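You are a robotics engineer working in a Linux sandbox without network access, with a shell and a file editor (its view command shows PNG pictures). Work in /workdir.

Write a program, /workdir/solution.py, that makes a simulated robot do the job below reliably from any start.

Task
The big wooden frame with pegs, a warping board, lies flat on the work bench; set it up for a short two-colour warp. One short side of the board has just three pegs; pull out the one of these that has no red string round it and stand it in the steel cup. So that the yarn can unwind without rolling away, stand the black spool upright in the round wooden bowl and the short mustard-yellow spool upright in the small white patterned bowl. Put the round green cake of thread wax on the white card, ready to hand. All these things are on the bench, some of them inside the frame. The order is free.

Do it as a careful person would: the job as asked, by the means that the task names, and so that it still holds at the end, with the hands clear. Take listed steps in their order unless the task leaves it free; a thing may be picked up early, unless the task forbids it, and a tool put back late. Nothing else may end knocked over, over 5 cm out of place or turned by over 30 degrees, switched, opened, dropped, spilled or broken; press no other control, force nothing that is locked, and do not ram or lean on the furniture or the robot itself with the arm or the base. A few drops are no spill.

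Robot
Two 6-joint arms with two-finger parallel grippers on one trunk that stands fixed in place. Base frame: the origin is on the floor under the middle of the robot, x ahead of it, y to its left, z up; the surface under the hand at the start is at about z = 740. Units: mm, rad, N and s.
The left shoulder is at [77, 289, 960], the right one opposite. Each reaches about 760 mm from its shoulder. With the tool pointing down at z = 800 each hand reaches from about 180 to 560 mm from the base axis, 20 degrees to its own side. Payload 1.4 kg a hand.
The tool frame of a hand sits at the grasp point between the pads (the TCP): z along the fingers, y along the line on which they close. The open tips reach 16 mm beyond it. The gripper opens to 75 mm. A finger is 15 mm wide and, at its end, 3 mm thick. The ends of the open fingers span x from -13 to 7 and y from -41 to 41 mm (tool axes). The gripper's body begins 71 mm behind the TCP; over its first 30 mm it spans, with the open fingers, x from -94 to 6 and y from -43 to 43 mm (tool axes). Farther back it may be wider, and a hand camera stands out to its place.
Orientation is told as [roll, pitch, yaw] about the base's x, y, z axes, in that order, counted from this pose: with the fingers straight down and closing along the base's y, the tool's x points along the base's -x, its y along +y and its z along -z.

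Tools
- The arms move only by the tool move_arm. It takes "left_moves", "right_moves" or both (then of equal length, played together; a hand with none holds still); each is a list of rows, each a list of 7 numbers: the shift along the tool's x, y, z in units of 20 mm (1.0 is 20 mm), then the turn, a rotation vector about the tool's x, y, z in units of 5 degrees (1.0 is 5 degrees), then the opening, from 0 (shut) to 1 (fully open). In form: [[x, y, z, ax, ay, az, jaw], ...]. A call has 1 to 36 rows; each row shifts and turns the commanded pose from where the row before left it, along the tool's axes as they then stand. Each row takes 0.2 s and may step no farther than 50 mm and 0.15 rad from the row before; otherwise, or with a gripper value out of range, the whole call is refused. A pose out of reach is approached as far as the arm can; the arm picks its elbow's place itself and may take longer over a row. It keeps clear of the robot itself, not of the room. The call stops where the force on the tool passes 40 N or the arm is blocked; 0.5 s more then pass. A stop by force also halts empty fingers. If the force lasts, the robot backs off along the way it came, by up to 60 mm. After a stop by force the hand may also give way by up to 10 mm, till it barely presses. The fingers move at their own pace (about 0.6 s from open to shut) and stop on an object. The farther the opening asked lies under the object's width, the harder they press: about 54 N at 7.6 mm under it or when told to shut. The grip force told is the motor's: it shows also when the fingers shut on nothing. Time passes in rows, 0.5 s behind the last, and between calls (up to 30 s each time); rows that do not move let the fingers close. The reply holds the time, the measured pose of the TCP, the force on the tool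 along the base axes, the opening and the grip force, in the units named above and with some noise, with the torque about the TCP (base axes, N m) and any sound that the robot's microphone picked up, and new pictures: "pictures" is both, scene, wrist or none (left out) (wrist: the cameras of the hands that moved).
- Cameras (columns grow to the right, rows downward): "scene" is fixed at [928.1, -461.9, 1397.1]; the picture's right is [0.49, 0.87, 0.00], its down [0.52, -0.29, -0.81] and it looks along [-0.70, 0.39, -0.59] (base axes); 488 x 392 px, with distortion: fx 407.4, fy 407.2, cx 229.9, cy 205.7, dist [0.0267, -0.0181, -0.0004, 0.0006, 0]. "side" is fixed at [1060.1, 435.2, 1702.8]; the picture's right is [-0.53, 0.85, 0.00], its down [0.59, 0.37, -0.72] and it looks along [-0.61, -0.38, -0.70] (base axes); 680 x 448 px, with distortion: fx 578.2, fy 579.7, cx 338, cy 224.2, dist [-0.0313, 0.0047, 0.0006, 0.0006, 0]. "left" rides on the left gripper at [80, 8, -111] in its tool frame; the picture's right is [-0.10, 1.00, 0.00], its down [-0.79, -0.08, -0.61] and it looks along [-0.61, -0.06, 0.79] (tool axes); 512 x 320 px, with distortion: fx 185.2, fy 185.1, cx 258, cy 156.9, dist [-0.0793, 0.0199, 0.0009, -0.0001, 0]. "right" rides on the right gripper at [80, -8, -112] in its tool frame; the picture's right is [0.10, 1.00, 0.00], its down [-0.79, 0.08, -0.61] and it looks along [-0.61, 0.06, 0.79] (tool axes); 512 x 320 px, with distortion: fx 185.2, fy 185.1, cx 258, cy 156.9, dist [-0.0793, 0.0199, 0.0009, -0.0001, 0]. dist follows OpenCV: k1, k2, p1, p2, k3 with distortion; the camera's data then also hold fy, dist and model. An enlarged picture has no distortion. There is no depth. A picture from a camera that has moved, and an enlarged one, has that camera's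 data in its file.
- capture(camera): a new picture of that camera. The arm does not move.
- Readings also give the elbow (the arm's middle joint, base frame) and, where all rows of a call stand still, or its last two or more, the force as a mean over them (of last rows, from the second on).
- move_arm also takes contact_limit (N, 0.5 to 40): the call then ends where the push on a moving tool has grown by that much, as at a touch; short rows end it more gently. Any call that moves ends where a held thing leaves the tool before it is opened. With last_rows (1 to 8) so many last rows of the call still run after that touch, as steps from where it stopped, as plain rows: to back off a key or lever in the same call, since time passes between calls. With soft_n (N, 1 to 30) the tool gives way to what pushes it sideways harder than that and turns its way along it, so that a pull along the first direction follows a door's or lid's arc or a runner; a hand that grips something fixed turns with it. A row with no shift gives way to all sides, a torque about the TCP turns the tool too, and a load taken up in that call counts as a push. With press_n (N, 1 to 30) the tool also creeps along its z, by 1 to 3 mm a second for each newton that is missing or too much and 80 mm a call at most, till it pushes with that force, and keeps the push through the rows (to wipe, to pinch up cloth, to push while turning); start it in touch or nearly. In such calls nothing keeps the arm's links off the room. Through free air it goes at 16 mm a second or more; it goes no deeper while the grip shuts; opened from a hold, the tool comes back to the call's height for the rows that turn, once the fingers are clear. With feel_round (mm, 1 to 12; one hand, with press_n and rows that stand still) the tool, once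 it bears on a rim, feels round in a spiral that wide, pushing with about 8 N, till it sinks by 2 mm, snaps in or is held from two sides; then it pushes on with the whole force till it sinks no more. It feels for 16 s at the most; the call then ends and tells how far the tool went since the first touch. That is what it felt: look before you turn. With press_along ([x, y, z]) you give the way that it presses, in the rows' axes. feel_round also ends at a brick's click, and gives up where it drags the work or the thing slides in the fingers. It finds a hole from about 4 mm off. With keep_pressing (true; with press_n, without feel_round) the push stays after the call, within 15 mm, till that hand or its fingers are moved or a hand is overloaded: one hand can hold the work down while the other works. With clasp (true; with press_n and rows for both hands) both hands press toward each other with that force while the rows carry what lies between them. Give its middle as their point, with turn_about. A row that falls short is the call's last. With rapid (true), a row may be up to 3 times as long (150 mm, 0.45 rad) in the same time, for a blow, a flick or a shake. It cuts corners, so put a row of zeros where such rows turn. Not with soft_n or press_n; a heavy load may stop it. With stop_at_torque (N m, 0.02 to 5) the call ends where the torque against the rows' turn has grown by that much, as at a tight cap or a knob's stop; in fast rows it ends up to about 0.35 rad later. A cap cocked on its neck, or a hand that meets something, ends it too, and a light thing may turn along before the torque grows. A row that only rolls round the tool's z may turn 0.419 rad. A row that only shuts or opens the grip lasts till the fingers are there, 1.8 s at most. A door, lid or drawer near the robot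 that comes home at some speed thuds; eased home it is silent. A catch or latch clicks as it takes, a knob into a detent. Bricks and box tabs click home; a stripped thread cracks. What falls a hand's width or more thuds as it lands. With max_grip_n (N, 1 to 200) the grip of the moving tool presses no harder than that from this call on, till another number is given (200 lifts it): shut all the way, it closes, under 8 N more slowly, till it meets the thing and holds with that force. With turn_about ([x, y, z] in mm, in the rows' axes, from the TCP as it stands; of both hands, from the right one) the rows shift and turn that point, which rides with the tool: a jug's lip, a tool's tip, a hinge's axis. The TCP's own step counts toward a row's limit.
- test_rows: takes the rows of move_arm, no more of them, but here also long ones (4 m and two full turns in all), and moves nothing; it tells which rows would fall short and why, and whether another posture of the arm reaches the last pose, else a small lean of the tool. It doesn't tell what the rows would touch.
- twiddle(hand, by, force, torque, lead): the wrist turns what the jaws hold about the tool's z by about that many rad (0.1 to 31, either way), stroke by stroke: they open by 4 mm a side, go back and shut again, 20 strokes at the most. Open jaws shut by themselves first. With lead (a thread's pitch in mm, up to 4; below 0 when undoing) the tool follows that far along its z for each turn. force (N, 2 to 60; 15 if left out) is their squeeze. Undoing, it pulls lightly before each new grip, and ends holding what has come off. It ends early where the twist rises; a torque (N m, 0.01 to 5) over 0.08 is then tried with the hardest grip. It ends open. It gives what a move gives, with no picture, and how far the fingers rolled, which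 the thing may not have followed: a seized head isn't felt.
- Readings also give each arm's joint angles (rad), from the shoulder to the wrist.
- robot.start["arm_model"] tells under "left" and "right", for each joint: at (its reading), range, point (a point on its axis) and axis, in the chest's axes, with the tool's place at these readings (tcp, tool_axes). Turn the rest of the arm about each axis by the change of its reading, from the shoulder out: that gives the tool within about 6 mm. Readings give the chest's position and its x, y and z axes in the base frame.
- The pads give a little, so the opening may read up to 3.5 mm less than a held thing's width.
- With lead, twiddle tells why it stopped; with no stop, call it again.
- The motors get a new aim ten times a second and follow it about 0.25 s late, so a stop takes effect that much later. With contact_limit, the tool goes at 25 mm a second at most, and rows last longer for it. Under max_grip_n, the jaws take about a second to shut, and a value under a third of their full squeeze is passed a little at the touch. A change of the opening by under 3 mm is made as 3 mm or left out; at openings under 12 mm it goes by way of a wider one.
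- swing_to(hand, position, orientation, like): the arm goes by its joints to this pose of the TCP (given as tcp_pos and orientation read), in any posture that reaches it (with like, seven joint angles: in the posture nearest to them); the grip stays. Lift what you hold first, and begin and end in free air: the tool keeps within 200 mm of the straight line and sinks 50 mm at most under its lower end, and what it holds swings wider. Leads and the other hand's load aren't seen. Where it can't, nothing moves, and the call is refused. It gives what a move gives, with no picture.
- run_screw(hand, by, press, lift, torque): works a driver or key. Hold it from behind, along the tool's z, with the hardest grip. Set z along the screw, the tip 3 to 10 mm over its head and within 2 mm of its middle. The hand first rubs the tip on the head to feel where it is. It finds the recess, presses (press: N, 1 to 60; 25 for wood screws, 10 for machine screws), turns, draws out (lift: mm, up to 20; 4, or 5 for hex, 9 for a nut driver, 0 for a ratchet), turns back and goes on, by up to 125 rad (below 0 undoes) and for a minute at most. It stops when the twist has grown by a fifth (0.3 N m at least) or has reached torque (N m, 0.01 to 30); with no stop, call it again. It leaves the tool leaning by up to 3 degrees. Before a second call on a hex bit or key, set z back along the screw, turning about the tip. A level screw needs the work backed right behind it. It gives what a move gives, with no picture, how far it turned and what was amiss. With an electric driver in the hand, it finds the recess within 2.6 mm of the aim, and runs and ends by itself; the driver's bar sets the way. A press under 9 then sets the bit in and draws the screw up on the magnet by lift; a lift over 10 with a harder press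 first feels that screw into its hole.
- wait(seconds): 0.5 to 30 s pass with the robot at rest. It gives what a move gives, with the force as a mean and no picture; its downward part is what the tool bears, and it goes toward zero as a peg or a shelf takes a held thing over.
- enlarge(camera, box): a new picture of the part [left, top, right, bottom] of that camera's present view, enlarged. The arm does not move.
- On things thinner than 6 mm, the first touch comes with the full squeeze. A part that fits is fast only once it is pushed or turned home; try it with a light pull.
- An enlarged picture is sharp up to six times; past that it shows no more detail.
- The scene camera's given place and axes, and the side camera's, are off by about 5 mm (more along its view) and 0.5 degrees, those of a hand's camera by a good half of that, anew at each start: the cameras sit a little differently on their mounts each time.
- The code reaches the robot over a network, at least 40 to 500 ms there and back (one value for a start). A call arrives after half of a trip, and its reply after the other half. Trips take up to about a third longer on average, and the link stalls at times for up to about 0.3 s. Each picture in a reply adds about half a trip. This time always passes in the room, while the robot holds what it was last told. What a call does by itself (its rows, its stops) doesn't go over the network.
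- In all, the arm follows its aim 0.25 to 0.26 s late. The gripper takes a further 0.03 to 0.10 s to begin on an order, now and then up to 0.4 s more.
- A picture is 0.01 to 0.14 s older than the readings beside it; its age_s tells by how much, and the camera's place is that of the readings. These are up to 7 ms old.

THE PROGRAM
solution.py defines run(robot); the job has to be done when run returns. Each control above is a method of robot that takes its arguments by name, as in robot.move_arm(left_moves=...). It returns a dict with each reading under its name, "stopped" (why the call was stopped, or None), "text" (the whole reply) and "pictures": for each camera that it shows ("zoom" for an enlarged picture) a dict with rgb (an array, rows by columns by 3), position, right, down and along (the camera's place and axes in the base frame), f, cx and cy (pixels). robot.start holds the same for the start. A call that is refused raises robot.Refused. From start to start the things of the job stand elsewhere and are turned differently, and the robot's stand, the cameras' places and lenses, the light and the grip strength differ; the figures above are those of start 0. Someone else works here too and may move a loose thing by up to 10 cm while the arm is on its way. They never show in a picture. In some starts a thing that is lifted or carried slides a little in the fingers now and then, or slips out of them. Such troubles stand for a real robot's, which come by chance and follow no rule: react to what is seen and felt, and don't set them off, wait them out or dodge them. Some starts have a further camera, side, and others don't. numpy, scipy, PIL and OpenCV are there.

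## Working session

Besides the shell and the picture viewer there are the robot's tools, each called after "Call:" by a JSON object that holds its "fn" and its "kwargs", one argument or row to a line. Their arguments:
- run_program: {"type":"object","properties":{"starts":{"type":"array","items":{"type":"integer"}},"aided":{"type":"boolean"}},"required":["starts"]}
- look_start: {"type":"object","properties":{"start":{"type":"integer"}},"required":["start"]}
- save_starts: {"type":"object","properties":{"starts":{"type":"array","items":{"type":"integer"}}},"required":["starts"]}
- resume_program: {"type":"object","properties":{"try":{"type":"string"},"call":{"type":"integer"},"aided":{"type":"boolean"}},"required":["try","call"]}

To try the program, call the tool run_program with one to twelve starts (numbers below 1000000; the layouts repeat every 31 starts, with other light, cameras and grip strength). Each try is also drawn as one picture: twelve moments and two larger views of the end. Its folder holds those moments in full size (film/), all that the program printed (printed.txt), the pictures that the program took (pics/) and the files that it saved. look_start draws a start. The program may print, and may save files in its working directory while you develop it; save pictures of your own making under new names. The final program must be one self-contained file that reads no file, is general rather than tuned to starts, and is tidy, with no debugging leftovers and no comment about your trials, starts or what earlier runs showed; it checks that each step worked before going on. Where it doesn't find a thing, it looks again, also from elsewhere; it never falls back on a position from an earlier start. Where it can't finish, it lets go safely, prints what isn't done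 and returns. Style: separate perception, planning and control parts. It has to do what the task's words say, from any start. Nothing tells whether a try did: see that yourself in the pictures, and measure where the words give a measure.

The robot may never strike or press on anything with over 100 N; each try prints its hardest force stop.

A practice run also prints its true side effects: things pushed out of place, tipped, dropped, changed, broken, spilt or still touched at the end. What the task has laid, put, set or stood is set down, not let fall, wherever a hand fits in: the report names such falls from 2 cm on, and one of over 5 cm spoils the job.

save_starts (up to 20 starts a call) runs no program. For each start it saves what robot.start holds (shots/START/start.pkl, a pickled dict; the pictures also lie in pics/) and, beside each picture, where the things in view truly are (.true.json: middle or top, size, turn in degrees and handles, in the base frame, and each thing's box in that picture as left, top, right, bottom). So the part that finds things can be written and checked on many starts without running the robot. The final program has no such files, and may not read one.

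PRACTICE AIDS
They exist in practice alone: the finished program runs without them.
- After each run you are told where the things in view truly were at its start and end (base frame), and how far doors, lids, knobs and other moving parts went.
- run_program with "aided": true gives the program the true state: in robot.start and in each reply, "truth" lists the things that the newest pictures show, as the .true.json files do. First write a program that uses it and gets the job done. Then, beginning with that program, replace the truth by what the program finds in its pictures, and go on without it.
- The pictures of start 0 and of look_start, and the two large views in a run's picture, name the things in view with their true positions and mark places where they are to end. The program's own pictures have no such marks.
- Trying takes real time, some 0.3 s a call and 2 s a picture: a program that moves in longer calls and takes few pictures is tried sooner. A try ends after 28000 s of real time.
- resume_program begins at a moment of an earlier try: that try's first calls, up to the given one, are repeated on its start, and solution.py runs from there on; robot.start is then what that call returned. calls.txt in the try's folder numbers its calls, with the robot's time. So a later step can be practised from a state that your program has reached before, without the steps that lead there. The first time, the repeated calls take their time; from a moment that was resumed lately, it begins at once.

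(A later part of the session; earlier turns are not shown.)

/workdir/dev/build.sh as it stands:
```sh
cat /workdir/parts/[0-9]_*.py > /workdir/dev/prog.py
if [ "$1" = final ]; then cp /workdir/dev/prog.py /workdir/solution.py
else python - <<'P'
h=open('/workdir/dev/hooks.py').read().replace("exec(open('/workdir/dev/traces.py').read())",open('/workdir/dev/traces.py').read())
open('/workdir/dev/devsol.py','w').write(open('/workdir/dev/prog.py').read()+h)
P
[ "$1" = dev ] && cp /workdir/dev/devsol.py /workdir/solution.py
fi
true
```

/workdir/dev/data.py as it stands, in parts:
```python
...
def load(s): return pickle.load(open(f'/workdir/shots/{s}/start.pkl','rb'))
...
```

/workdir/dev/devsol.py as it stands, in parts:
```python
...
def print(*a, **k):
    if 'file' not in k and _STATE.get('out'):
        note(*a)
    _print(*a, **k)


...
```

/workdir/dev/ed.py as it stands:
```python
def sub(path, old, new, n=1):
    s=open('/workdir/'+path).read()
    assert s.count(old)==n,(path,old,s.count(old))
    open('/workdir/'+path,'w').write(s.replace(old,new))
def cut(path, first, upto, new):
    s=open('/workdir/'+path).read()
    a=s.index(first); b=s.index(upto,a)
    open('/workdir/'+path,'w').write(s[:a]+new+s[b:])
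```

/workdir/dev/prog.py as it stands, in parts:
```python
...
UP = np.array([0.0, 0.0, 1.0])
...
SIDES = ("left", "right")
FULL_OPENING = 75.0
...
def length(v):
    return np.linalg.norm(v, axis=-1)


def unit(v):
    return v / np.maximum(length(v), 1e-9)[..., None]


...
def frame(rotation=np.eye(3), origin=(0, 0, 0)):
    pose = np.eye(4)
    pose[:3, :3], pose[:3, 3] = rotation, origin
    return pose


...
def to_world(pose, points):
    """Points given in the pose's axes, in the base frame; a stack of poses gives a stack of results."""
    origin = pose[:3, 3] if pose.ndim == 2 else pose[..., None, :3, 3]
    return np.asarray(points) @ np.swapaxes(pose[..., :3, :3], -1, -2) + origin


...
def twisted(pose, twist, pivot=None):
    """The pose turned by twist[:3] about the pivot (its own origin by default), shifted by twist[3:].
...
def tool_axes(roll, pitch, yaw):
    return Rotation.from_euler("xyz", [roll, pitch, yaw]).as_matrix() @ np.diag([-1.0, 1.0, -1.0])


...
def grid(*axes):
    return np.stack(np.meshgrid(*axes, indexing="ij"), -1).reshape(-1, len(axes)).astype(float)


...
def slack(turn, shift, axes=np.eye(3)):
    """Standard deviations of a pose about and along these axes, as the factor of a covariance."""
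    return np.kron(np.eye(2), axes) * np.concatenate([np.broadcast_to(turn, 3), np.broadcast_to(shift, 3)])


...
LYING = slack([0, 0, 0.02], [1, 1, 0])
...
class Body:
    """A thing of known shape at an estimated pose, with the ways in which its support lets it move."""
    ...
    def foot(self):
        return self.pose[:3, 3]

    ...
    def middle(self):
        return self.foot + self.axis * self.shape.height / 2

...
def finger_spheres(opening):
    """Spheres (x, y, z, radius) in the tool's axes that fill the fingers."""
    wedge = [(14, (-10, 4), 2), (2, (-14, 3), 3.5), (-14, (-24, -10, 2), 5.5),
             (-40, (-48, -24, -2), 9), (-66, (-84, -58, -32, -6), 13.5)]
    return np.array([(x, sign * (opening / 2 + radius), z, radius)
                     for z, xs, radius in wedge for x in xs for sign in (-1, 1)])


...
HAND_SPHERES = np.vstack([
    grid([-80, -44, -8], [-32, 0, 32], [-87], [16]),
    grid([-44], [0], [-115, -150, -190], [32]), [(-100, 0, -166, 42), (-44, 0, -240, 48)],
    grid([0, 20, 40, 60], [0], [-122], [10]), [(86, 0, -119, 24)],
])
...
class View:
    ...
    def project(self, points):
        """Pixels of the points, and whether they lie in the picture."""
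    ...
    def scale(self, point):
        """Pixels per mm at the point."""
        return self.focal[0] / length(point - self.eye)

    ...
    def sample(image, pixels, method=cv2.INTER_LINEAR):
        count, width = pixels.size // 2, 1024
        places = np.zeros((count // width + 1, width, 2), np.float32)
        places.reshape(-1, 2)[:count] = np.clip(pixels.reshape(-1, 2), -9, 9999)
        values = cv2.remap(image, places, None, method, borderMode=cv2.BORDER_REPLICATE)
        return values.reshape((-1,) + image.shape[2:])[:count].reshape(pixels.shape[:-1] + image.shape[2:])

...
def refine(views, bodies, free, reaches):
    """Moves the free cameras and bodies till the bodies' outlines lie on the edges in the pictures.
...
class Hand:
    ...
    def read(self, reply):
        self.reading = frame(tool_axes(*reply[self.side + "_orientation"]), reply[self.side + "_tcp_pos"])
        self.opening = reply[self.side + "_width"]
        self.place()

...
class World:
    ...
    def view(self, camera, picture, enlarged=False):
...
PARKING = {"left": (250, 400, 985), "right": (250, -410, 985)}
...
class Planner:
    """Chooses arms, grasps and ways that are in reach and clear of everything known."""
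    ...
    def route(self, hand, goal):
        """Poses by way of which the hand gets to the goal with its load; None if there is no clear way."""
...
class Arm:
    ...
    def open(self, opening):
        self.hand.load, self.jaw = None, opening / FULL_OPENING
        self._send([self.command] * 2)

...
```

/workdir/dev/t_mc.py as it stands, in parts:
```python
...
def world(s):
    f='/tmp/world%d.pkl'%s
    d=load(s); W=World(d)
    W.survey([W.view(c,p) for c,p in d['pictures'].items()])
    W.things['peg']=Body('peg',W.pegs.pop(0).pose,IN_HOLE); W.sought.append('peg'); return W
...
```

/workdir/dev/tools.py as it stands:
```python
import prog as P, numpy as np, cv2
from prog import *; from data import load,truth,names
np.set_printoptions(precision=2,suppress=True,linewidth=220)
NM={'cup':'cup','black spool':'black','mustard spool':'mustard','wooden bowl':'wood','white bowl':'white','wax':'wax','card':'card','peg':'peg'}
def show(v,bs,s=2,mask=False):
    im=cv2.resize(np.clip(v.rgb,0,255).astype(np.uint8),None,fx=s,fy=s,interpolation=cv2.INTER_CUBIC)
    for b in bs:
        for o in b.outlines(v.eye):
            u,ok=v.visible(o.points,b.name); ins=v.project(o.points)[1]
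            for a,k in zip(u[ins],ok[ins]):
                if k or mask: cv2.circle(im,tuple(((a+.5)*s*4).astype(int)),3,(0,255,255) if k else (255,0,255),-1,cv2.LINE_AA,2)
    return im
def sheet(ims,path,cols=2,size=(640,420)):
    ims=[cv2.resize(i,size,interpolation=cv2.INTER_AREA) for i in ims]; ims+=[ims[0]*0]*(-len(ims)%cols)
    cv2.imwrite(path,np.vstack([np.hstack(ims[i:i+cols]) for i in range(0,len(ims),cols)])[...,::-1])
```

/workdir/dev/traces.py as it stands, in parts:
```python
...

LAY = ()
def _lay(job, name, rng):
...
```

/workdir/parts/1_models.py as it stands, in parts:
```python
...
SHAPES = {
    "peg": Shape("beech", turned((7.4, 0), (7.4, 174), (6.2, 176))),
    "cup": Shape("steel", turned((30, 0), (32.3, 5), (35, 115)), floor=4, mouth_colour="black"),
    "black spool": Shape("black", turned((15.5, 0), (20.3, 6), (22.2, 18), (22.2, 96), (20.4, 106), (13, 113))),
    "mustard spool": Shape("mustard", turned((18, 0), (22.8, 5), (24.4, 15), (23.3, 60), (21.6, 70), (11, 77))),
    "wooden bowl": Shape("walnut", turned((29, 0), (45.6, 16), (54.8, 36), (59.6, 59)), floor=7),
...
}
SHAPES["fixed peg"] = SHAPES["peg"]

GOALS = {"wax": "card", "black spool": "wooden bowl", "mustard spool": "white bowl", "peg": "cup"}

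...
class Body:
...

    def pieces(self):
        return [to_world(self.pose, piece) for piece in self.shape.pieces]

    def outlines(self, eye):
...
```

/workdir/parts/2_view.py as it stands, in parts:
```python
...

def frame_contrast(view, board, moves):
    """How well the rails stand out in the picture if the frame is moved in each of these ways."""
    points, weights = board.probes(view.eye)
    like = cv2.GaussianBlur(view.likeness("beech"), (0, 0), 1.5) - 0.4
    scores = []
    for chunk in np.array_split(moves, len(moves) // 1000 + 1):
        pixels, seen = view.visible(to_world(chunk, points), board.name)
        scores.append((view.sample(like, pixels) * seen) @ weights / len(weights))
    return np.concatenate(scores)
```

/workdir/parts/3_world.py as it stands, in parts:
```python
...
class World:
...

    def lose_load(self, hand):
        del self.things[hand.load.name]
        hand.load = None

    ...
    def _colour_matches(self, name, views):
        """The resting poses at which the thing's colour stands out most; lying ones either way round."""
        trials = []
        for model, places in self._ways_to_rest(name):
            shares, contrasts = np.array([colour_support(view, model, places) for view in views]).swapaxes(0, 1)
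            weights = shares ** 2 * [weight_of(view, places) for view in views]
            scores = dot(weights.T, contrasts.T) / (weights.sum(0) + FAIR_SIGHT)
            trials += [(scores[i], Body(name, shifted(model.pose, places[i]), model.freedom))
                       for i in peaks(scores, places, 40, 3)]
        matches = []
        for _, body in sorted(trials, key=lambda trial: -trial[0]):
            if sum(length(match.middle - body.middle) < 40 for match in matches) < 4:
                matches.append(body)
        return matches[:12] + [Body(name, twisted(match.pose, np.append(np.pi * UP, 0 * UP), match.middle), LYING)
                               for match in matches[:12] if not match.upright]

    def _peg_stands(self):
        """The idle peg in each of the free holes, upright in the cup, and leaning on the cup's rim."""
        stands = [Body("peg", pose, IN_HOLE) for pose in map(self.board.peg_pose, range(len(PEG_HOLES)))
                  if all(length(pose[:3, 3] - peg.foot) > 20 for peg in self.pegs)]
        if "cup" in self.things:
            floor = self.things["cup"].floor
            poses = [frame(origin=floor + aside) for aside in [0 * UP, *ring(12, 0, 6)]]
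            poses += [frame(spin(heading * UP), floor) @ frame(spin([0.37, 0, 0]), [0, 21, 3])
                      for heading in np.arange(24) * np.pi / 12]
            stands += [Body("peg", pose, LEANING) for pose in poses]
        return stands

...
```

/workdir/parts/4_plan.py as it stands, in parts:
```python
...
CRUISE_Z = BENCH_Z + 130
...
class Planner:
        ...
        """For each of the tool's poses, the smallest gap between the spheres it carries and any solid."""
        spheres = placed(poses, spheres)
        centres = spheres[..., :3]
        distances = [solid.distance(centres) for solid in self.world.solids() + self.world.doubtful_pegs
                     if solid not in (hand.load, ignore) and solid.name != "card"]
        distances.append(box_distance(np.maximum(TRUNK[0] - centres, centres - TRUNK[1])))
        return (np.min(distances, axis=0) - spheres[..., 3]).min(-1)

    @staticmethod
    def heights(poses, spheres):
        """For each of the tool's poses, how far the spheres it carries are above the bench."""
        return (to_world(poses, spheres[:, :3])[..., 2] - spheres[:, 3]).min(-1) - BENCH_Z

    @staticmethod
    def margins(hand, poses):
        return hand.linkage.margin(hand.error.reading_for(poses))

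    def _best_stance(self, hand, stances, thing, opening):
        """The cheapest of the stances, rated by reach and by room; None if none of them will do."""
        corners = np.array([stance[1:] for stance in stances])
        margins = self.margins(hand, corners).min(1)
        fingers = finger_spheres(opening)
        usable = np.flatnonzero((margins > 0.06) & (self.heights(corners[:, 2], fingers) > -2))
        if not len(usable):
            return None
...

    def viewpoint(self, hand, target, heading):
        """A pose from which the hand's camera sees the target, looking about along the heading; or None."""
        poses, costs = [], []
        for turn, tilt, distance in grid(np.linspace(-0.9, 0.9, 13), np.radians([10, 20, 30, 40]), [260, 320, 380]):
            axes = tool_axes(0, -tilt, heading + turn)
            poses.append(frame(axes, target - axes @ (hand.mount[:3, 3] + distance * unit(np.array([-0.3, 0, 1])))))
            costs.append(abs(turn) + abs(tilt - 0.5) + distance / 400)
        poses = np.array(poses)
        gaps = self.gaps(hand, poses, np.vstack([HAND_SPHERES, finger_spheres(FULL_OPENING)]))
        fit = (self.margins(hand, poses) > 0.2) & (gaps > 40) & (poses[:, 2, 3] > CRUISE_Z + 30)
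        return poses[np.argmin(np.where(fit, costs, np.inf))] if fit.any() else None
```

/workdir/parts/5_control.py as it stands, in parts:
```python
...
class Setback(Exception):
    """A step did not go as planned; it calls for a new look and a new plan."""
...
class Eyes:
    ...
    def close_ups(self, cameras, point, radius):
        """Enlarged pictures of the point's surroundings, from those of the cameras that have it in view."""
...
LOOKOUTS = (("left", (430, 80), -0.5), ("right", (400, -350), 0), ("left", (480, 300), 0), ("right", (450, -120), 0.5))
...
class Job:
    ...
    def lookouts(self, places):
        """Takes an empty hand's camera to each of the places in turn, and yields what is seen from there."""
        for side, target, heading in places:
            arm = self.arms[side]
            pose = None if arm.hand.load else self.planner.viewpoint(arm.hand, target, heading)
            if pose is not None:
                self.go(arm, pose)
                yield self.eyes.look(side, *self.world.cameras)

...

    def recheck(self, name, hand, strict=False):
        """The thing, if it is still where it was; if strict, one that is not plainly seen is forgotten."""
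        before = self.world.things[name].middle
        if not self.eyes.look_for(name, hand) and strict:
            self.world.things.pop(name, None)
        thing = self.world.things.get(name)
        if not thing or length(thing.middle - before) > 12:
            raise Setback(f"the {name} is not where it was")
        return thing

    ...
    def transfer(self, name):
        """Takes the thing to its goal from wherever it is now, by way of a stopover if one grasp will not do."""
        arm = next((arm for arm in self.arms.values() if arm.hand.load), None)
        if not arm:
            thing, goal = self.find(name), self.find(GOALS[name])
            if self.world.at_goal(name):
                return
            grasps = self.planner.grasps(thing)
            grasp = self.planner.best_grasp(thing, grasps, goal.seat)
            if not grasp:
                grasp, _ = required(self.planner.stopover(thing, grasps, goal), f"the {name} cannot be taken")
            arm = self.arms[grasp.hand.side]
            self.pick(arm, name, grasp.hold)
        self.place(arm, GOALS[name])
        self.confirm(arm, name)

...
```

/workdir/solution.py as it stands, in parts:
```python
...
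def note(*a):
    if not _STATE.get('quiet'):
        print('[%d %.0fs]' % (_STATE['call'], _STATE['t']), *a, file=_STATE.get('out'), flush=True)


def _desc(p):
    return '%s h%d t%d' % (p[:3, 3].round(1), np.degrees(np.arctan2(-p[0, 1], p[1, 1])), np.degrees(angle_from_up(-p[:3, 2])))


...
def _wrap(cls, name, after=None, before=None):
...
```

View /workdir/viz/a.png

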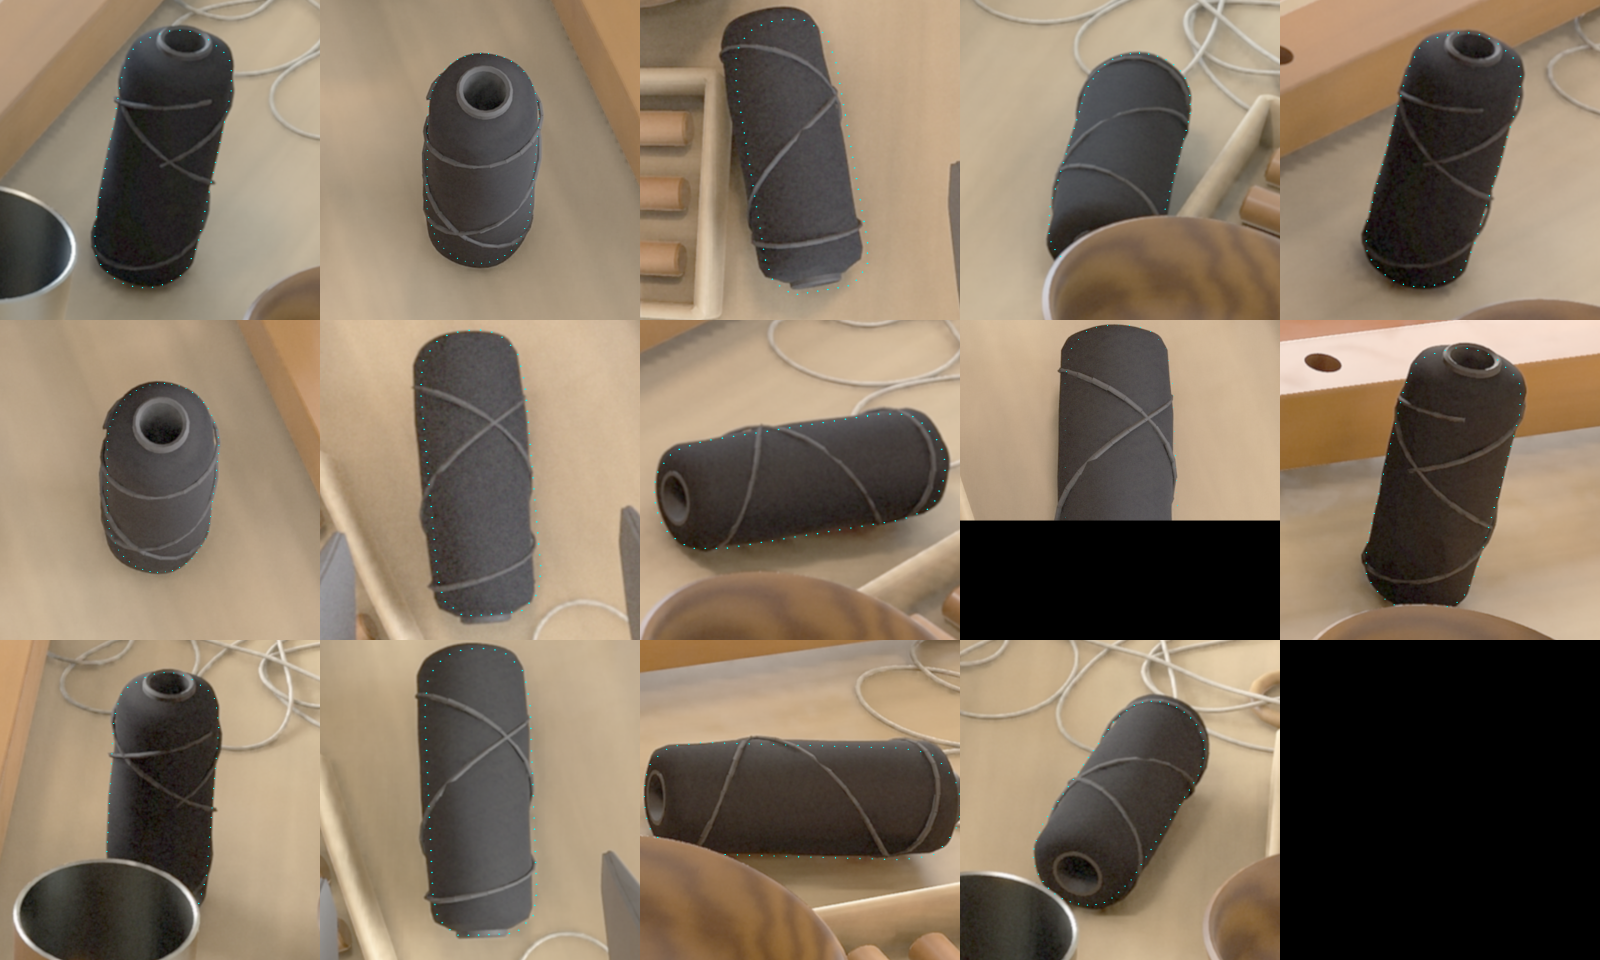

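```bash
cd /workdir/dev; export OMP_NUM_THREADS=1; cat > t_e2.py <<'P'
from wr import *
import pickle
cases=pickle.load(open('ends.pkl','rb')); ims=[]
cases=[(r,n,p,[v for v in Z if v.hand],[]) for r,n,p,Z,V in cases if p[2,2]<.5]
pickle.dump(cases,open('ends2.pkl','wb'))
for run,name,pose,Z,V in cases:
    v=Z[0]; b=Body(name,pose,LYING)
    refine([v],[b],{b:slack([.03,.03,.1],[5,5,3])},(24,16,10,6,4,3))
    sight=unit(b.middle-v.eye); lat=unit(np.cross(sight,b.axis))
    print(run,name,'sight.axis %.2f dist %.0f scale %.1f'%(sight@b.axis,length(b.middle-v.eye),v.scale(b.middle)),v.size)
    g=grid(np.arange(-32,32,.25),np.arange(-66,66,.25)); P=b.middle+g[:,:1]*lat+g[:,1:]*b.axis
    im=v.sample(v.rgb,v.project(P)[0]).reshape(256,-1,3); im=((im/255)**.6*255).astype(np.uint8).copy()
    for s in (-1,1): cv2.line(im,(int((66+s*b.shape.height/2)*4),0),(int((66+s*b.shape.height/2)*4),60),(0,255,255))
    ims.append(im)
sheet(ims,'../viz/a.png',3,(528,256))
P
python t_e2.py; rm ends.pkl
```

```text
019_start24 mustard spool sight.axis -0.14 dist 283 scale 2.1 [512 320]
019_start25 mustard spool sight.axis -0.21 dist 285 scale 2.1 [512 320]
019_start25 black spool sight.axis -0.23 dist 289 scale 2.1 [512 320]
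019_start26 mustard spool sight.axis -0.20 dist 287 scale 2.0 [512 320]
019_start27 black spool sight.axis -0.18 dist 231 scale 2.1 [512 320]
019_start28 mustard spool sight.axis -0.09 dist 283 scale 2.0 [512 320]
019_start28 black spool sight.axis -0.20 dist 247 scale 2.1 [512 320]
019_start29 mustard spool sight.axis -0.06 dist 282 scale 2.1 [512 320]
019_start29 black spool sight.axis -0.22 dist 286 scale 2.1 [512 320]
```

View /workdir/viz/a.png

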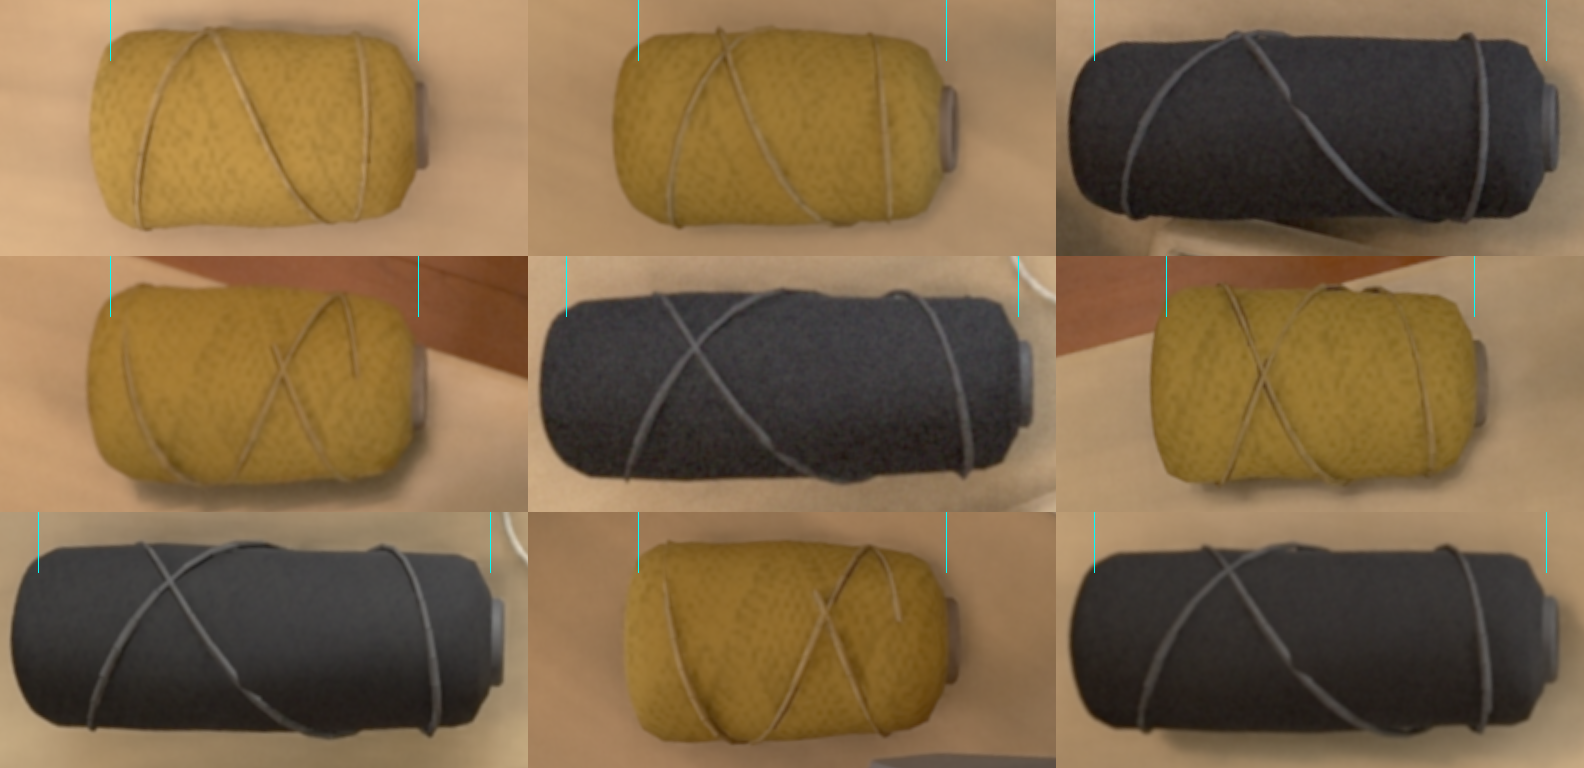

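```bash
cd /workdir/dev; export OMP_NUM_THREADS=1; python - <<'P'
from ed import *
sub('parts/2_view.py','''def frame_contrast(''','''def tube_prominence(view, spool):
    """How plainly a picture that shows the spool side-on has a tube sticking out of its top."""
    aside = unit(np.cross(spool.middle - view.eye, spool.axis))
    spots = grid(TUBE_RADIUS + np.array([-3.5, 3.5]), [-1, 1], spool.shape.height + np.arange(-1, 8, 0.5))
    pixels = view.project(spool.foot + spots[:, :1] * spots[:, 1:2] * aside + spots[:, 2:] * spool.axis)[0]
    on, beside = view.sample(view.tint, pixels).reshape(2, 2, -1, 3)
    return length(on - beside).min(0).sum()


def frame_contrast(''')
sub('parts/1_models.py','''SHAPES["fixed peg"] = SHAPES["peg"]
''','''SHAPES["fixed peg"] = SHAPES["peg"]
TUBE_RADIUS = 11  # A spool's core tube sticks out of its top by 3 mm and is flush with its bottom.
''')
sub('parts/1_models.py','''    def pieces(self):
        return [to_world(self.pose, piece) for piece in self.shape.pieces]
''','''    def end_for_end(self):
        """The same lying thing, turned the other way round."""
        return Body(self.name, twisted(self.pose, np.append(np.pi * UP, 0 * UP), self.middle), self.freedom)

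    def pieces(self):
        return [to_world(self.pose, piece) for piece in self.shape.pieces]
''')
P
sh build.sh; cat > t_e3.py <<'P'
from wr import *
import pickle
cases=pickle.load(open('ends2.pkl','rb')); rng=np.random.default_rng(0)
for run,name,pose,Z,V in cases:
    v=Z[0]; out=[]
    for k in range(6):
        b=Body(name,twisted(pose,np.r_[0,0,rng.normal()*.04,rng.normal(size=2)*1.5,0]),LYING)
        if k%2: b=b.end_for_end()
        refine([v],[b],{b:slack([.02,.02,.1],[5,5,2])},(16,10,6,4,3))
        p=[tube_prominence(v,x) for x in (b,b.end_for_end())]
        out.append(p[::-1] if k%2 else p)
    print(run,name[:5],*np.array(out))
P
python t_e3.py
```

```text
019_start24 musta [4.3  2.59] [5.46 2.15] [4.39 2.57] [3.88 2.46] [4.12 2.67] [4.8  2.24]
019_start25 musta [4.22 2.96] [5.05 3.01] [4.21 2.95] [5.   3.23] [4.24 2.98] [5.06 3.1 ]
019_start25 black [7.11 7.08] [7.93 7.16] [7.54 7.03] [7.87 7.13] [7.57 7.06] [7.94 7.1 ]
019_start26 musta [1.91 3.48] [3.3  2.96] [1.98 3.46] [3.7  3.23] [2.2  3.48] [3.24 3.01]
019_start27 black [7.39 7.13] [7.99 7.41] [7.51 7.47] [8.03 7.45] [7.54 7.58] [7.99 7.41]
019_start28 musta [4.97 2.45] [6.33 1.89] [4.97 2.44] [6.21 1.79] [4.95 2.46] [6.19 1.85]
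019_start28 black [5.6  5.97] [5.91 6.33] [5.6  6.12] [6.01 6.59] [5.71 6.02] [5.78 6.38]
019_start29 musta [6.05 1.9 ] [7.17 1.6 ] [6.1  1.94] [7.07 1.69] [6.02 1.86] [7.19 1.63]
019_start29 black [8.57 9.17] [8.99 9.05] [8.54 9.14] [9.   9.07] [8.53 9.16] [2.88 8.04]
```

```bash
cd /workdir/dev; export OMP_NUM_THREADS=1; cat > t_e4.py <<'P'
from wr import *
import pickle
cases=pickle.load(open('ends2.pkl','rb')); rng=np.random.default_rng(0)
def prom(view,spool,d,w,lo=-4):
    aside = unit(np.cross(spool.middle - view.eye, spool.axis))
    spots = grid(TUBE_RADIUS + np.array([-d, d]), [-1, 1], spool.shape.height + np.arange(lo, 9, 0.5))
    pixels = view.project(spool.foot + spots[:, :1] * spots[:, 1:2] * aside + spots[:, 2:] * spool.axis)[0]
    on, beside = view.sample(view.tint, pixels).reshape(2, 2, -1, 3)
    c=length(on-beside)
    return np.lib.stride_tricks.sliding_window_view(c,w,axis=1).min(-1).max(-1).mean()
res={}
for run,name,pose,Z,V in cases:
    v=Z[0]
    for k in range(6):
        b=Body(name,twisted(pose,np.r_[0,0,rng.normal()*.04,rng.normal(size=2)*1.5,0]),LYING)
        if k%2: b=b.end_for_end()
        refine([v],[b],{b:slack([.02,.02,.1],[5,5,2])},(16,10,6,4,3))
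        for d in (2,2.5,3.5):
          for w in (5,7,8,9):
            p=[prom(v,x,d,w) for x in (b,b.end_for_end())]
            res.setdefault((d,w),[]).append(p[::-1] if k%2 else p)
for k,r in res.items():
    r=np.array(r).reshape(9,6,2); print(k,(r[...,0]/r[...,1]).min(1),r[...,0].min(1).min(),r[...,1].max())
P
python t_e4.py
```

```text
(2, 5) [3.48 4.21 2.36 2.3  2.32 0.67 2.13 5.96 1.39] 0.263407 0.51452255
(2, 7) [3.83 3.8  3.31 1.81 5.01 0.6  5.71 8.79 2.64] 0.20263839 0.44812387
(2, 8) [3.16 3.92 2.28 1.31 5.95 0.6  5.6  7.7  3.19] 0.14437875 0.44812387
(2, 9) [2.37 3.61 1.79 1.32 4.21 0.47 3.97 4.99 2.62] 0.13331787 0.419694
(2.5, 5) [3.14 2.71 2.19 2.   1.77 1.06 1.34 5.91 1.17] 0.3251332 0.6556539
(2.5, 7) [4.34 3.05 3.15 1.77 3.17 0.95 4.32 7.47 2.14] 0.20935515 0.44993183
(2.5, 8) [3.77 4.84 2.74 1.44 3.23 0.87 4.85 8.14 3.4 ] 0.16143334 0.43495068
(2.5, 9) [3.46 4.   2.8  1.58 3.77 0.71 3.79 6.73 3.04] 0.15242851 0.41486853
(3.5, 5) [2.65 1.52 0.9  1.33 1.12 1.1  0.8  3.57 0.79] 0.37112772 1.1192135
(3.5, 7) [4.72 3.44 2.07 1.79 2.28 1.11 2.46 5.71 1.55] 0.23896633 0.5356374
(3.5, 8) [5.28 3.44 2.6  2.26 2.96 1.12 2.38 5.93 2.17] 0.22922944 0.4426198
(3.5, 9) [4.72 3.07 3.21 2.19 4.14 1.03 3.95 5.64 2.74] 0.22242825 0.43107918
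```

```bash
cd /workdir/dev; export OMP_NUM_THREADS=1; python - <<'P'
s=open('t_e4.py').read()
s=s.replace("def prom(view,spool,d,w,lo=-4):","def prom(view,spool,d,w,mode,lo=-4):")
s=s.replace("""    c=length(on-beside)
    return np.lib.stride_tricks.sliding_window_view(c,w,axis=1).min(-1).max(-1).mean()""","""    c=length(on-beside) if mode[0]=='l' else np.maximum((on-beside)@[-1,1,-.5],0.01)
    r=np.lib.stride_tricks.sliding_window_view(c,w,axis=1).min(-1).max(-1)
    return r.min() if mode[1]=='m' else r.prod()**.5""")
s=s.replace("for d in (2,2.5,3.5):\n          for w in (5,7,8,9):","for d in (2.5,3.5):\n          for w,mode in itertools.product((5,7,9),('lm','lg','bg')):").replace("prom(v,x,d,w)","prom(v,x,d,w,mode)").replace("setdefault((d,w)","setdefault((d,w,mode)")
open('t_e4.py','w').write(s)
P
python t_e4.py
```

```text
(2.5, 5, 'lm') [2.   3.46 2.34 1.16 1.41 2.46 1.29 5.31 0.37] 0.17116171 0.6049038
(2.5, 5, 'lg') [2.85 2.86 2.24 2.   1.7  1.43 1.33 5.95 0.91] 0.32507467 0.6536868
(2.5, 5, 'bg') [ 6.9  21.79  2.33  4.66  1.86  2.93  1.58  6.23  0.64] 0.10089413521461288 0.45439208502350137
(2.5, 7, 'lm') [1.4  3.46 3.37 1.12 4.18 3.58 5.28 7.27 0.54] 0.1280168 0.25860655
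(2.5, 7, 'lg') [3.16 3.11 3.19 1.69 3.43 1.63 4.68 7.46 1.33] 0.20877048 0.29734164
(2.5, 7, 'bg') [ 4.6  20.12  6.4   2.01  4.61  2.06  3.48  4.65  0.84] 0.040471288846303244 0.23626257429983427
(2.5, 9, 'lm') [1.24 3.88 2.34 0.99 4.56 6.11 7.06 8.81 0.71] 0.06551799 0.115293406
(2.5, 9, 'lg') [2.53 3.99 2.72 1.5  4.11 1.81 4.54 7.07 1.9 ] 0.1494405 0.1750521
(2.5, 9, 'bg') [ 2.24  9.   16.18  1.17  5.51  1.25  7.53  2.9   0.87] 0.02289841893539275 0.1351200690002869
(3.5, 5, 'lm') [1.87 1.43 1.16 1.03 0.93 2.08 0.71 3.58 0.32] 0.2180198 1.032565
(3.5, 5, 'lg') [2.48 1.54 0.98 1.33 1.09 1.33 0.77 3.58 0.68] 0.3710536 1.0894468
(3.5, 5, 'bg') [ 6.58 20.9   1.4   5.26  1.2   3.03  1.04  7.42  0.48] 0.14592724429084009 0.7667523314237555
(3.5, 7, 'lm') [3.1  3.37 3.68 1.45 2.25 2.94 2.31 5.16 0.44] 0.16979575 0.47499707
(3.5, 7, 'lg') [4.39 3.56 2.43 1.73 2.27 1.59 2.56 5.66 1.04] 0.2287364 0.5321937
(3.5, 7, 'bg') [ 6.32 23.33  2.85  3.91  2.51  2.1   2.22  6.03  0.71] 0.0998479046572298 0.43809909083530235
(3.5, 9, 'lm') [3.38 3.72 3.65 2.1  5.85 4.04 8.59 5.89 0.55] 0.09179763 0.19764839
(3.5, 9, 'lg') [4.53 3.16 3.25 2.17 4.58 1.73 5.31 5.66 1.59] 0.20525192 0.261416
(3.5, 9, 'bg') [ 3.79 12.78 14.89  2.39  5.33  1.63  5.25  4.06  1.19] 0.05688443884381729 0.17974985858456893
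```

```bash
cd /workdir/dev; export OMP_NUM_THREADS=1; python - <<'P'
from ed import *
cut('parts/2_view.py','def tube_prominence','def frame_contrast','''def tube_prominence(view, spool):
    """How plainly the spool, seen side-on, has a tube sticking out of its top: a border runs along both its sides."""
    aside = unit(np.cross(spool.middle - view.eye, spool.axis))
    spots = grid(TUBE_RADIUS + np.array([-3.5, 3.5]), [-1, 1], spool.shape.height + np.arange(-4, 9, 0.5))
    pixels = view.project(spool.foot + spots[:, :1] * spots[:, 1:2] * aside + spots[:, 2:] * spool.axis)[0]
    on, beside = view.sample(view.tint, pixels).reshape(2, 2, -1, 3)
    return np.lib.stride_tricks.sliding_window_view(length(on - beside), 9, axis=1).min(-1).max(-1).prod() ** 0.5


''')
P
sh build.sh; cat > t_e3.py <<'P'
from wr import *
import pickle
cases=pickle.load(open('ends2.pkl','rb')); rng=np.random.default_rng(0)
for run,name,pose,Z,V in cases:
    v=Z[0]; out=[]
    b0=Body(name,pose,LYING); refine([v],[b0],{b0:slack([.02,.02,.1],[5,5,2])},(24,16,10,6,4,3))
    for k in range(8):
        b=Body(name,twisted(b0.pose,np.r_[0,0,rng.normal()*.03,rng.normal(size=2)*1.5,0]),LYING)
        if k%2: b=b.end_for_end()
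        refine([v],[b],{b:slack([.02,.02,.1],[5,5,2])},(16,10,6,4,3))
        p=[tube_prominence(v,x) for x in (b,b.end_for_end())]
        out.append(p[::-1] if k%2 else p)
    print(run,name[:5],*np.array(out))
P
python t_e3.py
```

```text
019_start24 musta [0.5 0.1] [0.48 0.09] [0.5  0.09] [0.42 0.08] [0.49 0.09] [0.42 0.08] [0.5 0.1] [0.49 0.09]
019_start25 musta [0.34 0.11] [0.33 0.09] [0.35 0.1 ] [0.33 0.09] [0.35 0.1 ] [0.31 0.08] [0.34 0.11] [0.34 0.09]
019_start25 black [0.6  0.18] [0.61 0.17] [0.63 0.19] [0.61 0.16] [0.61 0.17] [0.6  0.16] [0.62 0.18] [0.6  0.17]
019_start26 musta [0.4  0.08] [0.31 0.09] [0.4  0.08] [0.29 0.09] [0.39 0.08] [0.3 0.1] [0.39 0.08] [0.3  0.06]
019_start27 black [0.72 0.15] [0.71 0.13] [0.71 0.14] [0.72 0.15] [0.72 0.13] [0.71 0.13] [0.7  0.14] [0.71 0.13]
019_start28 musta [0.41 0.24] [0.47 0.23] [0.42 0.23] [0.44 0.27] [0.41 0.24] [0.45 0.24] [0.42 0.23] [0.47 0.24]
019_start28 black [0.57 0.09] [0.54 0.09] [0.56 0.1 ] [0.56 0.1 ] [0.56 0.1 ] [0.56 0.1 ] [0.54 0.1 ] [0.54 0.09]
019_start29 musta [0.53 0.08] [0.56 0.06] [0.54 0.08] [0.52 0.1 ] [0.53 0.08] [0.56 0.07] [0.54 0.08] [0.55 0.07]
019_start29 black [0.7  0.22] [0.67 0.22] [0.71 0.22] [0.67 0.23] [0.68 0.2 ] [0.67 0.21] [0.7  0.24] [0.67 0.23]
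```

```bash
cd /workdir/dev; export OMP_NUM_THREADS=1; python - <<'P'
from ed import *
w='parts/3_world.py'
cut(w,'''        return matches[:12] + [Body(name, twisted''','''    def _peg_stands''','''        return matches[:12]

''')
sub(w,'''thing's colour stands out most; lying ones either way round."""''','''thing's colour stands out most."""''')
sub(w,'''    def lose_load(self, hand):''','''    @staticmethod
    def tell_ends_apart(spool, close_up):
        """Given a close-up of a lying spool from above: makes the end with the tube its top."""
        fitted = Body(spool.name, spool.pose)
        refine([close_up], [fitted], {fitted: slack([0.02, 0.02, 0.1], [5, 5, 2])}, (16, 10, 6, 4, 3))
        if tube_prominence(close_up, fitted.end_for_end()) > tube_prominence(close_up, fitted):
            spool.pose = spool.end_for_end().pose

    def lose_load(self, hand):''')
p='parts/4_plan.py'
s=open('/workdir/'+p).read()
s=s[:s.index('    def viewpoint(')]+'''    def viewpoint(self, hand, target, heading, slant=0.8):
        """A pose from which the hand's camera sees the target, looking about this way; None if there is none."""
        ahead, poses, costs = unit(np.array([-0.3, 0, 1])), [], []
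        for yaw, tilt, distance in grid(np.arange(-2.4, 2.5, 0.15), np.radians(np.arange(-30, 41, 10)), [270, 320, 380]):
            axes = tool_axes(0, -tilt, yaw)
            askew = length(axes @ ahead - tool_axes(0, -slant, heading)[:, 2])
            if askew < 0.2 + 0.6 * slant:
                poses.append(frame(axes, target - axes @ (hand.mount[:3, 3] + distance * ahead)))
                costs.append(1.5 * askew + 0.1 * abs(yaw - heading) + distance / 400)
        poses = np.array(poses)
        gaps = self.gaps(hand, poses, np.vstack([HAND_SPHERES, finger_spheres(FULL_OPENING)]))
        fit = (self.margins(hand, poses) > 0.2) & (gaps > 40) & (poses[:, 2, 3] > CRUISE_Z + 30)
        return poses[np.argmin(np.where(fit, costs, np.inf))] if fit.any() else None
'''
open('/workdir/'+p,'w').write(s)
c='parts/5_control.py'
sub(c,'''        for side, target, heading in places:
            arm = self.arms[side]
            pose = None if arm.hand.load else self.planner.viewpoint(arm.hand, target, heading)
''','''        for side, *sight in places:
            arm = self.arms[side]
            pose = None if arm.hand.load else self.planner.viewpoint(arm.hand, *sight)
''')
sub(c,'''    def recheck(self, name, hand, strict=False):''','''    def tell_ends_apart(self, spool):
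        """Finds out which end of a lying spool is its top, by a close-up from straight above."""
        for side in SIDES[::1 if spool.middle[1] > 0 else -1]:
            for _ in self.lookouts([(side, spool.middle, 0, 0)]):
                for close_up in self.eyes.close_ups([side], spool.middle, 80):
                    return self.world.tell_ends_apart(spool, close_up)
        raise Setback(f"the ends of the {spool.name} cannot be made out")

    def recheck(self, name, hand, strict=False):''')
sub(c,'''                return
            grasps = self.planner.grasps(thing)
''','''                return
            if name.endswith("spool") and not thing.upright:
                self.tell_ends_apart(thing)
            grasps = self.planner.grasps(thing)
''')
P
sh build.sh; cat t_mc.py
```

```text
from tools import *; import sys,time,pickle,os,collections
def world(s):
    f='/tmp/world%d.pkl'%s
    d=load(s); W=World(d)
    W.survey([W.view(c,p) for c,p in d['pictures'].items()])
    W.things['peg']=Body('peg',W.pegs.pop(0).pose,IN_HOLE); W.sought.append('peg'); return W
if __name__=='__main__':
  rng=np.random.default_rng(int(sys.argv[3]) if len(sys.argv)>3 else 0); C=collections.Counter(); T=[]
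  for s in eval(sys.argv[1]):
    W=world(s); PL=Planner(W); edge=W.board.pose[0,3]-100
    for n,mode in eval(sys.argv[2]):
        th=W.things[n]; old=th.pose,th.freedom; g=W.things[GOALS[n]]
        for _ in range(200):
            a=rng.uniform(0,6.283); d=np.array([np.cos(a),np.sin(a),0]); p=(old[0][:3,3] if n!='peg' else old[0][:3,3]+rng.uniform(0,1)*(g.foot-old[0][:3,3]))*FLAT+BENCH_Z*UP+d*rng.uniform(50,100)
            if mode=='lie':
                th.pose=frame(spin((a+rng.normal(0,0.3))*UP),p+d*25)@lying_pose(th.shape); th.freedom=LYING
            else: th.pose=frame(origin=p)
            sp=placed(th.pose,th.spheres())
            if sp[:,0].min()>edge+10 and (n!='peg' or W.board.distance(sp[:,:3]+30*UP).min()>10) and all((o.distance(sp[:,:3])-sp[:,3]).min()>(3 if mode=='lie' else 12) for o in W.solids() if o is not th and o.name!='card'): break
        t0=time.process_time(); G=PL.grasps(th); r=PL.best_grasp(th,G,g.seat); res='direct'
        if not r:
            r=PL.stopover(th,G,g); res='stop' if r else 'NONE'
        dt=time.process_time()-t0; T.append(dt)
        C[n[:3],mode,res]+=1
        if res=='NONE': print(s,n[:3],th.middle[:2].round(),th.axis.round(1),len(G),len(W.bare_places(th)),'gap %.0f'%min((o.distance(sp[:,:3])-sp[:,3]).min() for o in W.solids() if o is not th and o.name!='card'),'%.0fs'%dt)
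        th.pose,th.freedom=old
  print(sorted(C.items()),np.percentile(T,[50,90,100]))
```

```bash
cd /workdir/dev; export OMP_NUM_THREADS=1; python - <<'P'
from ed import *
c='parts/5_control.py'
cut(c,'''        for side in SIDES[::1 if''','''    def recheck(''','''        sides = SIDES if spool.middle[1] > 0 else SIDES[::-1]
        views = next(self.lookouts((side, spool.middle, 0, 0) for side in sides), [])
        close_ups = self.eyes.close_ups([view.camera for view in views if view.hand], spool.middle, 80)
        if not close_ups or self.world.things.get(spool.name) is not spool:
            raise Setback(f"the ends of the {spool.name} cannot be made out")
        self.world.tell_ends_apart(spool, close_ups[0])

''')
sub(c,"before = self.world.things[name].middle","before = self.world.things[name].foot.copy()")
sub(c,"length(thing.middle - before) > 12","length(thing.foot - before) > 12")
P
sh build.sh; cat > t_vp.py <<'P'
from t_mc import *
W=world(3); PL=Planner(W)
for y in range(-500,501,100):
    row=[]
    for x in range(220,681,60):
        r=''
        for side in SIDES:
            h=W.hands[side]; p=PL.viewpoint(h,np.array([x,y,764.]),0,0)
            if p is not None:
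                h.place(frame(tool_axes(0,0,0),PARKING[side])); r+=side[0] if PL.route(h,p) is not None else side[0].upper()
        row.append('%3s'%r)
    print('%5d'%y,*row)
for side,place,hd in LOOKOUTS:
    p=PL.viewpoint(W.hands[side],np.array([*place,740.]),hd); print(side,place,None if p is None else (p[:3,3],p[:3,2]))
P
python t_vp.py
```

```text
 -500   r   r   r   r   r   r        
 -400   r   r   r   r   r   r   r    
 -300   r   r   r   r   r   r   r    
 -200   r   r   r   r   r   r   r    
 -100  lr  lr  lr  lr   r   r   r    
    0  lr  lr  lr  lr                
  100  lr  lr  lr   l   l   l        
  200  lr  lr   l   l   l   l   l    
  300   l   l   l   l   l   l   l    
  400   l   l   l   l   l   l   l    
  500   l   l   l   l   l   l        
left (430, 80) (array([329.46, 120.71, 902.77]), array([ 0.45, -0.22, -0.87]))
right (400, -350) (array([ 321.7 , -342.01,  918.74]), array([ 0.34, -0.  , -0.94]))
left (480, 300) (array([328.09, 292.93, 943.92]), array([ 0.5 , -0.  , -0.87]))
right (450, -120) (array([ 349.15, -159.85,  902.43]), array([ 0.45,  0.22, -0.87]))
```

```bash
cd /workdir/dev; cat >> traces.py <<'P'
_wrap(World, 'fit_together' if 0 else 'lose_load', before=lambda w, hand: note('LOST', hand.load.name, _desc(hand.pose)))
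_old_tube = tube_prominence
def tube_prominence(view, spool):
    r = _old_tube(view, spool); note('tube %.2f' % r, spool.axis * 10); return r
P
sed -i "s/'fit_together' if 0 else //" traces.py
sh build.sh dev; sed -i "s/^LAY = ()/LAY = ('mustard spool', 'black spool')/" ../solution.py; python -c "import ast;ast.parse(open('../solution.py').read())"
```

```text
(no output)
```

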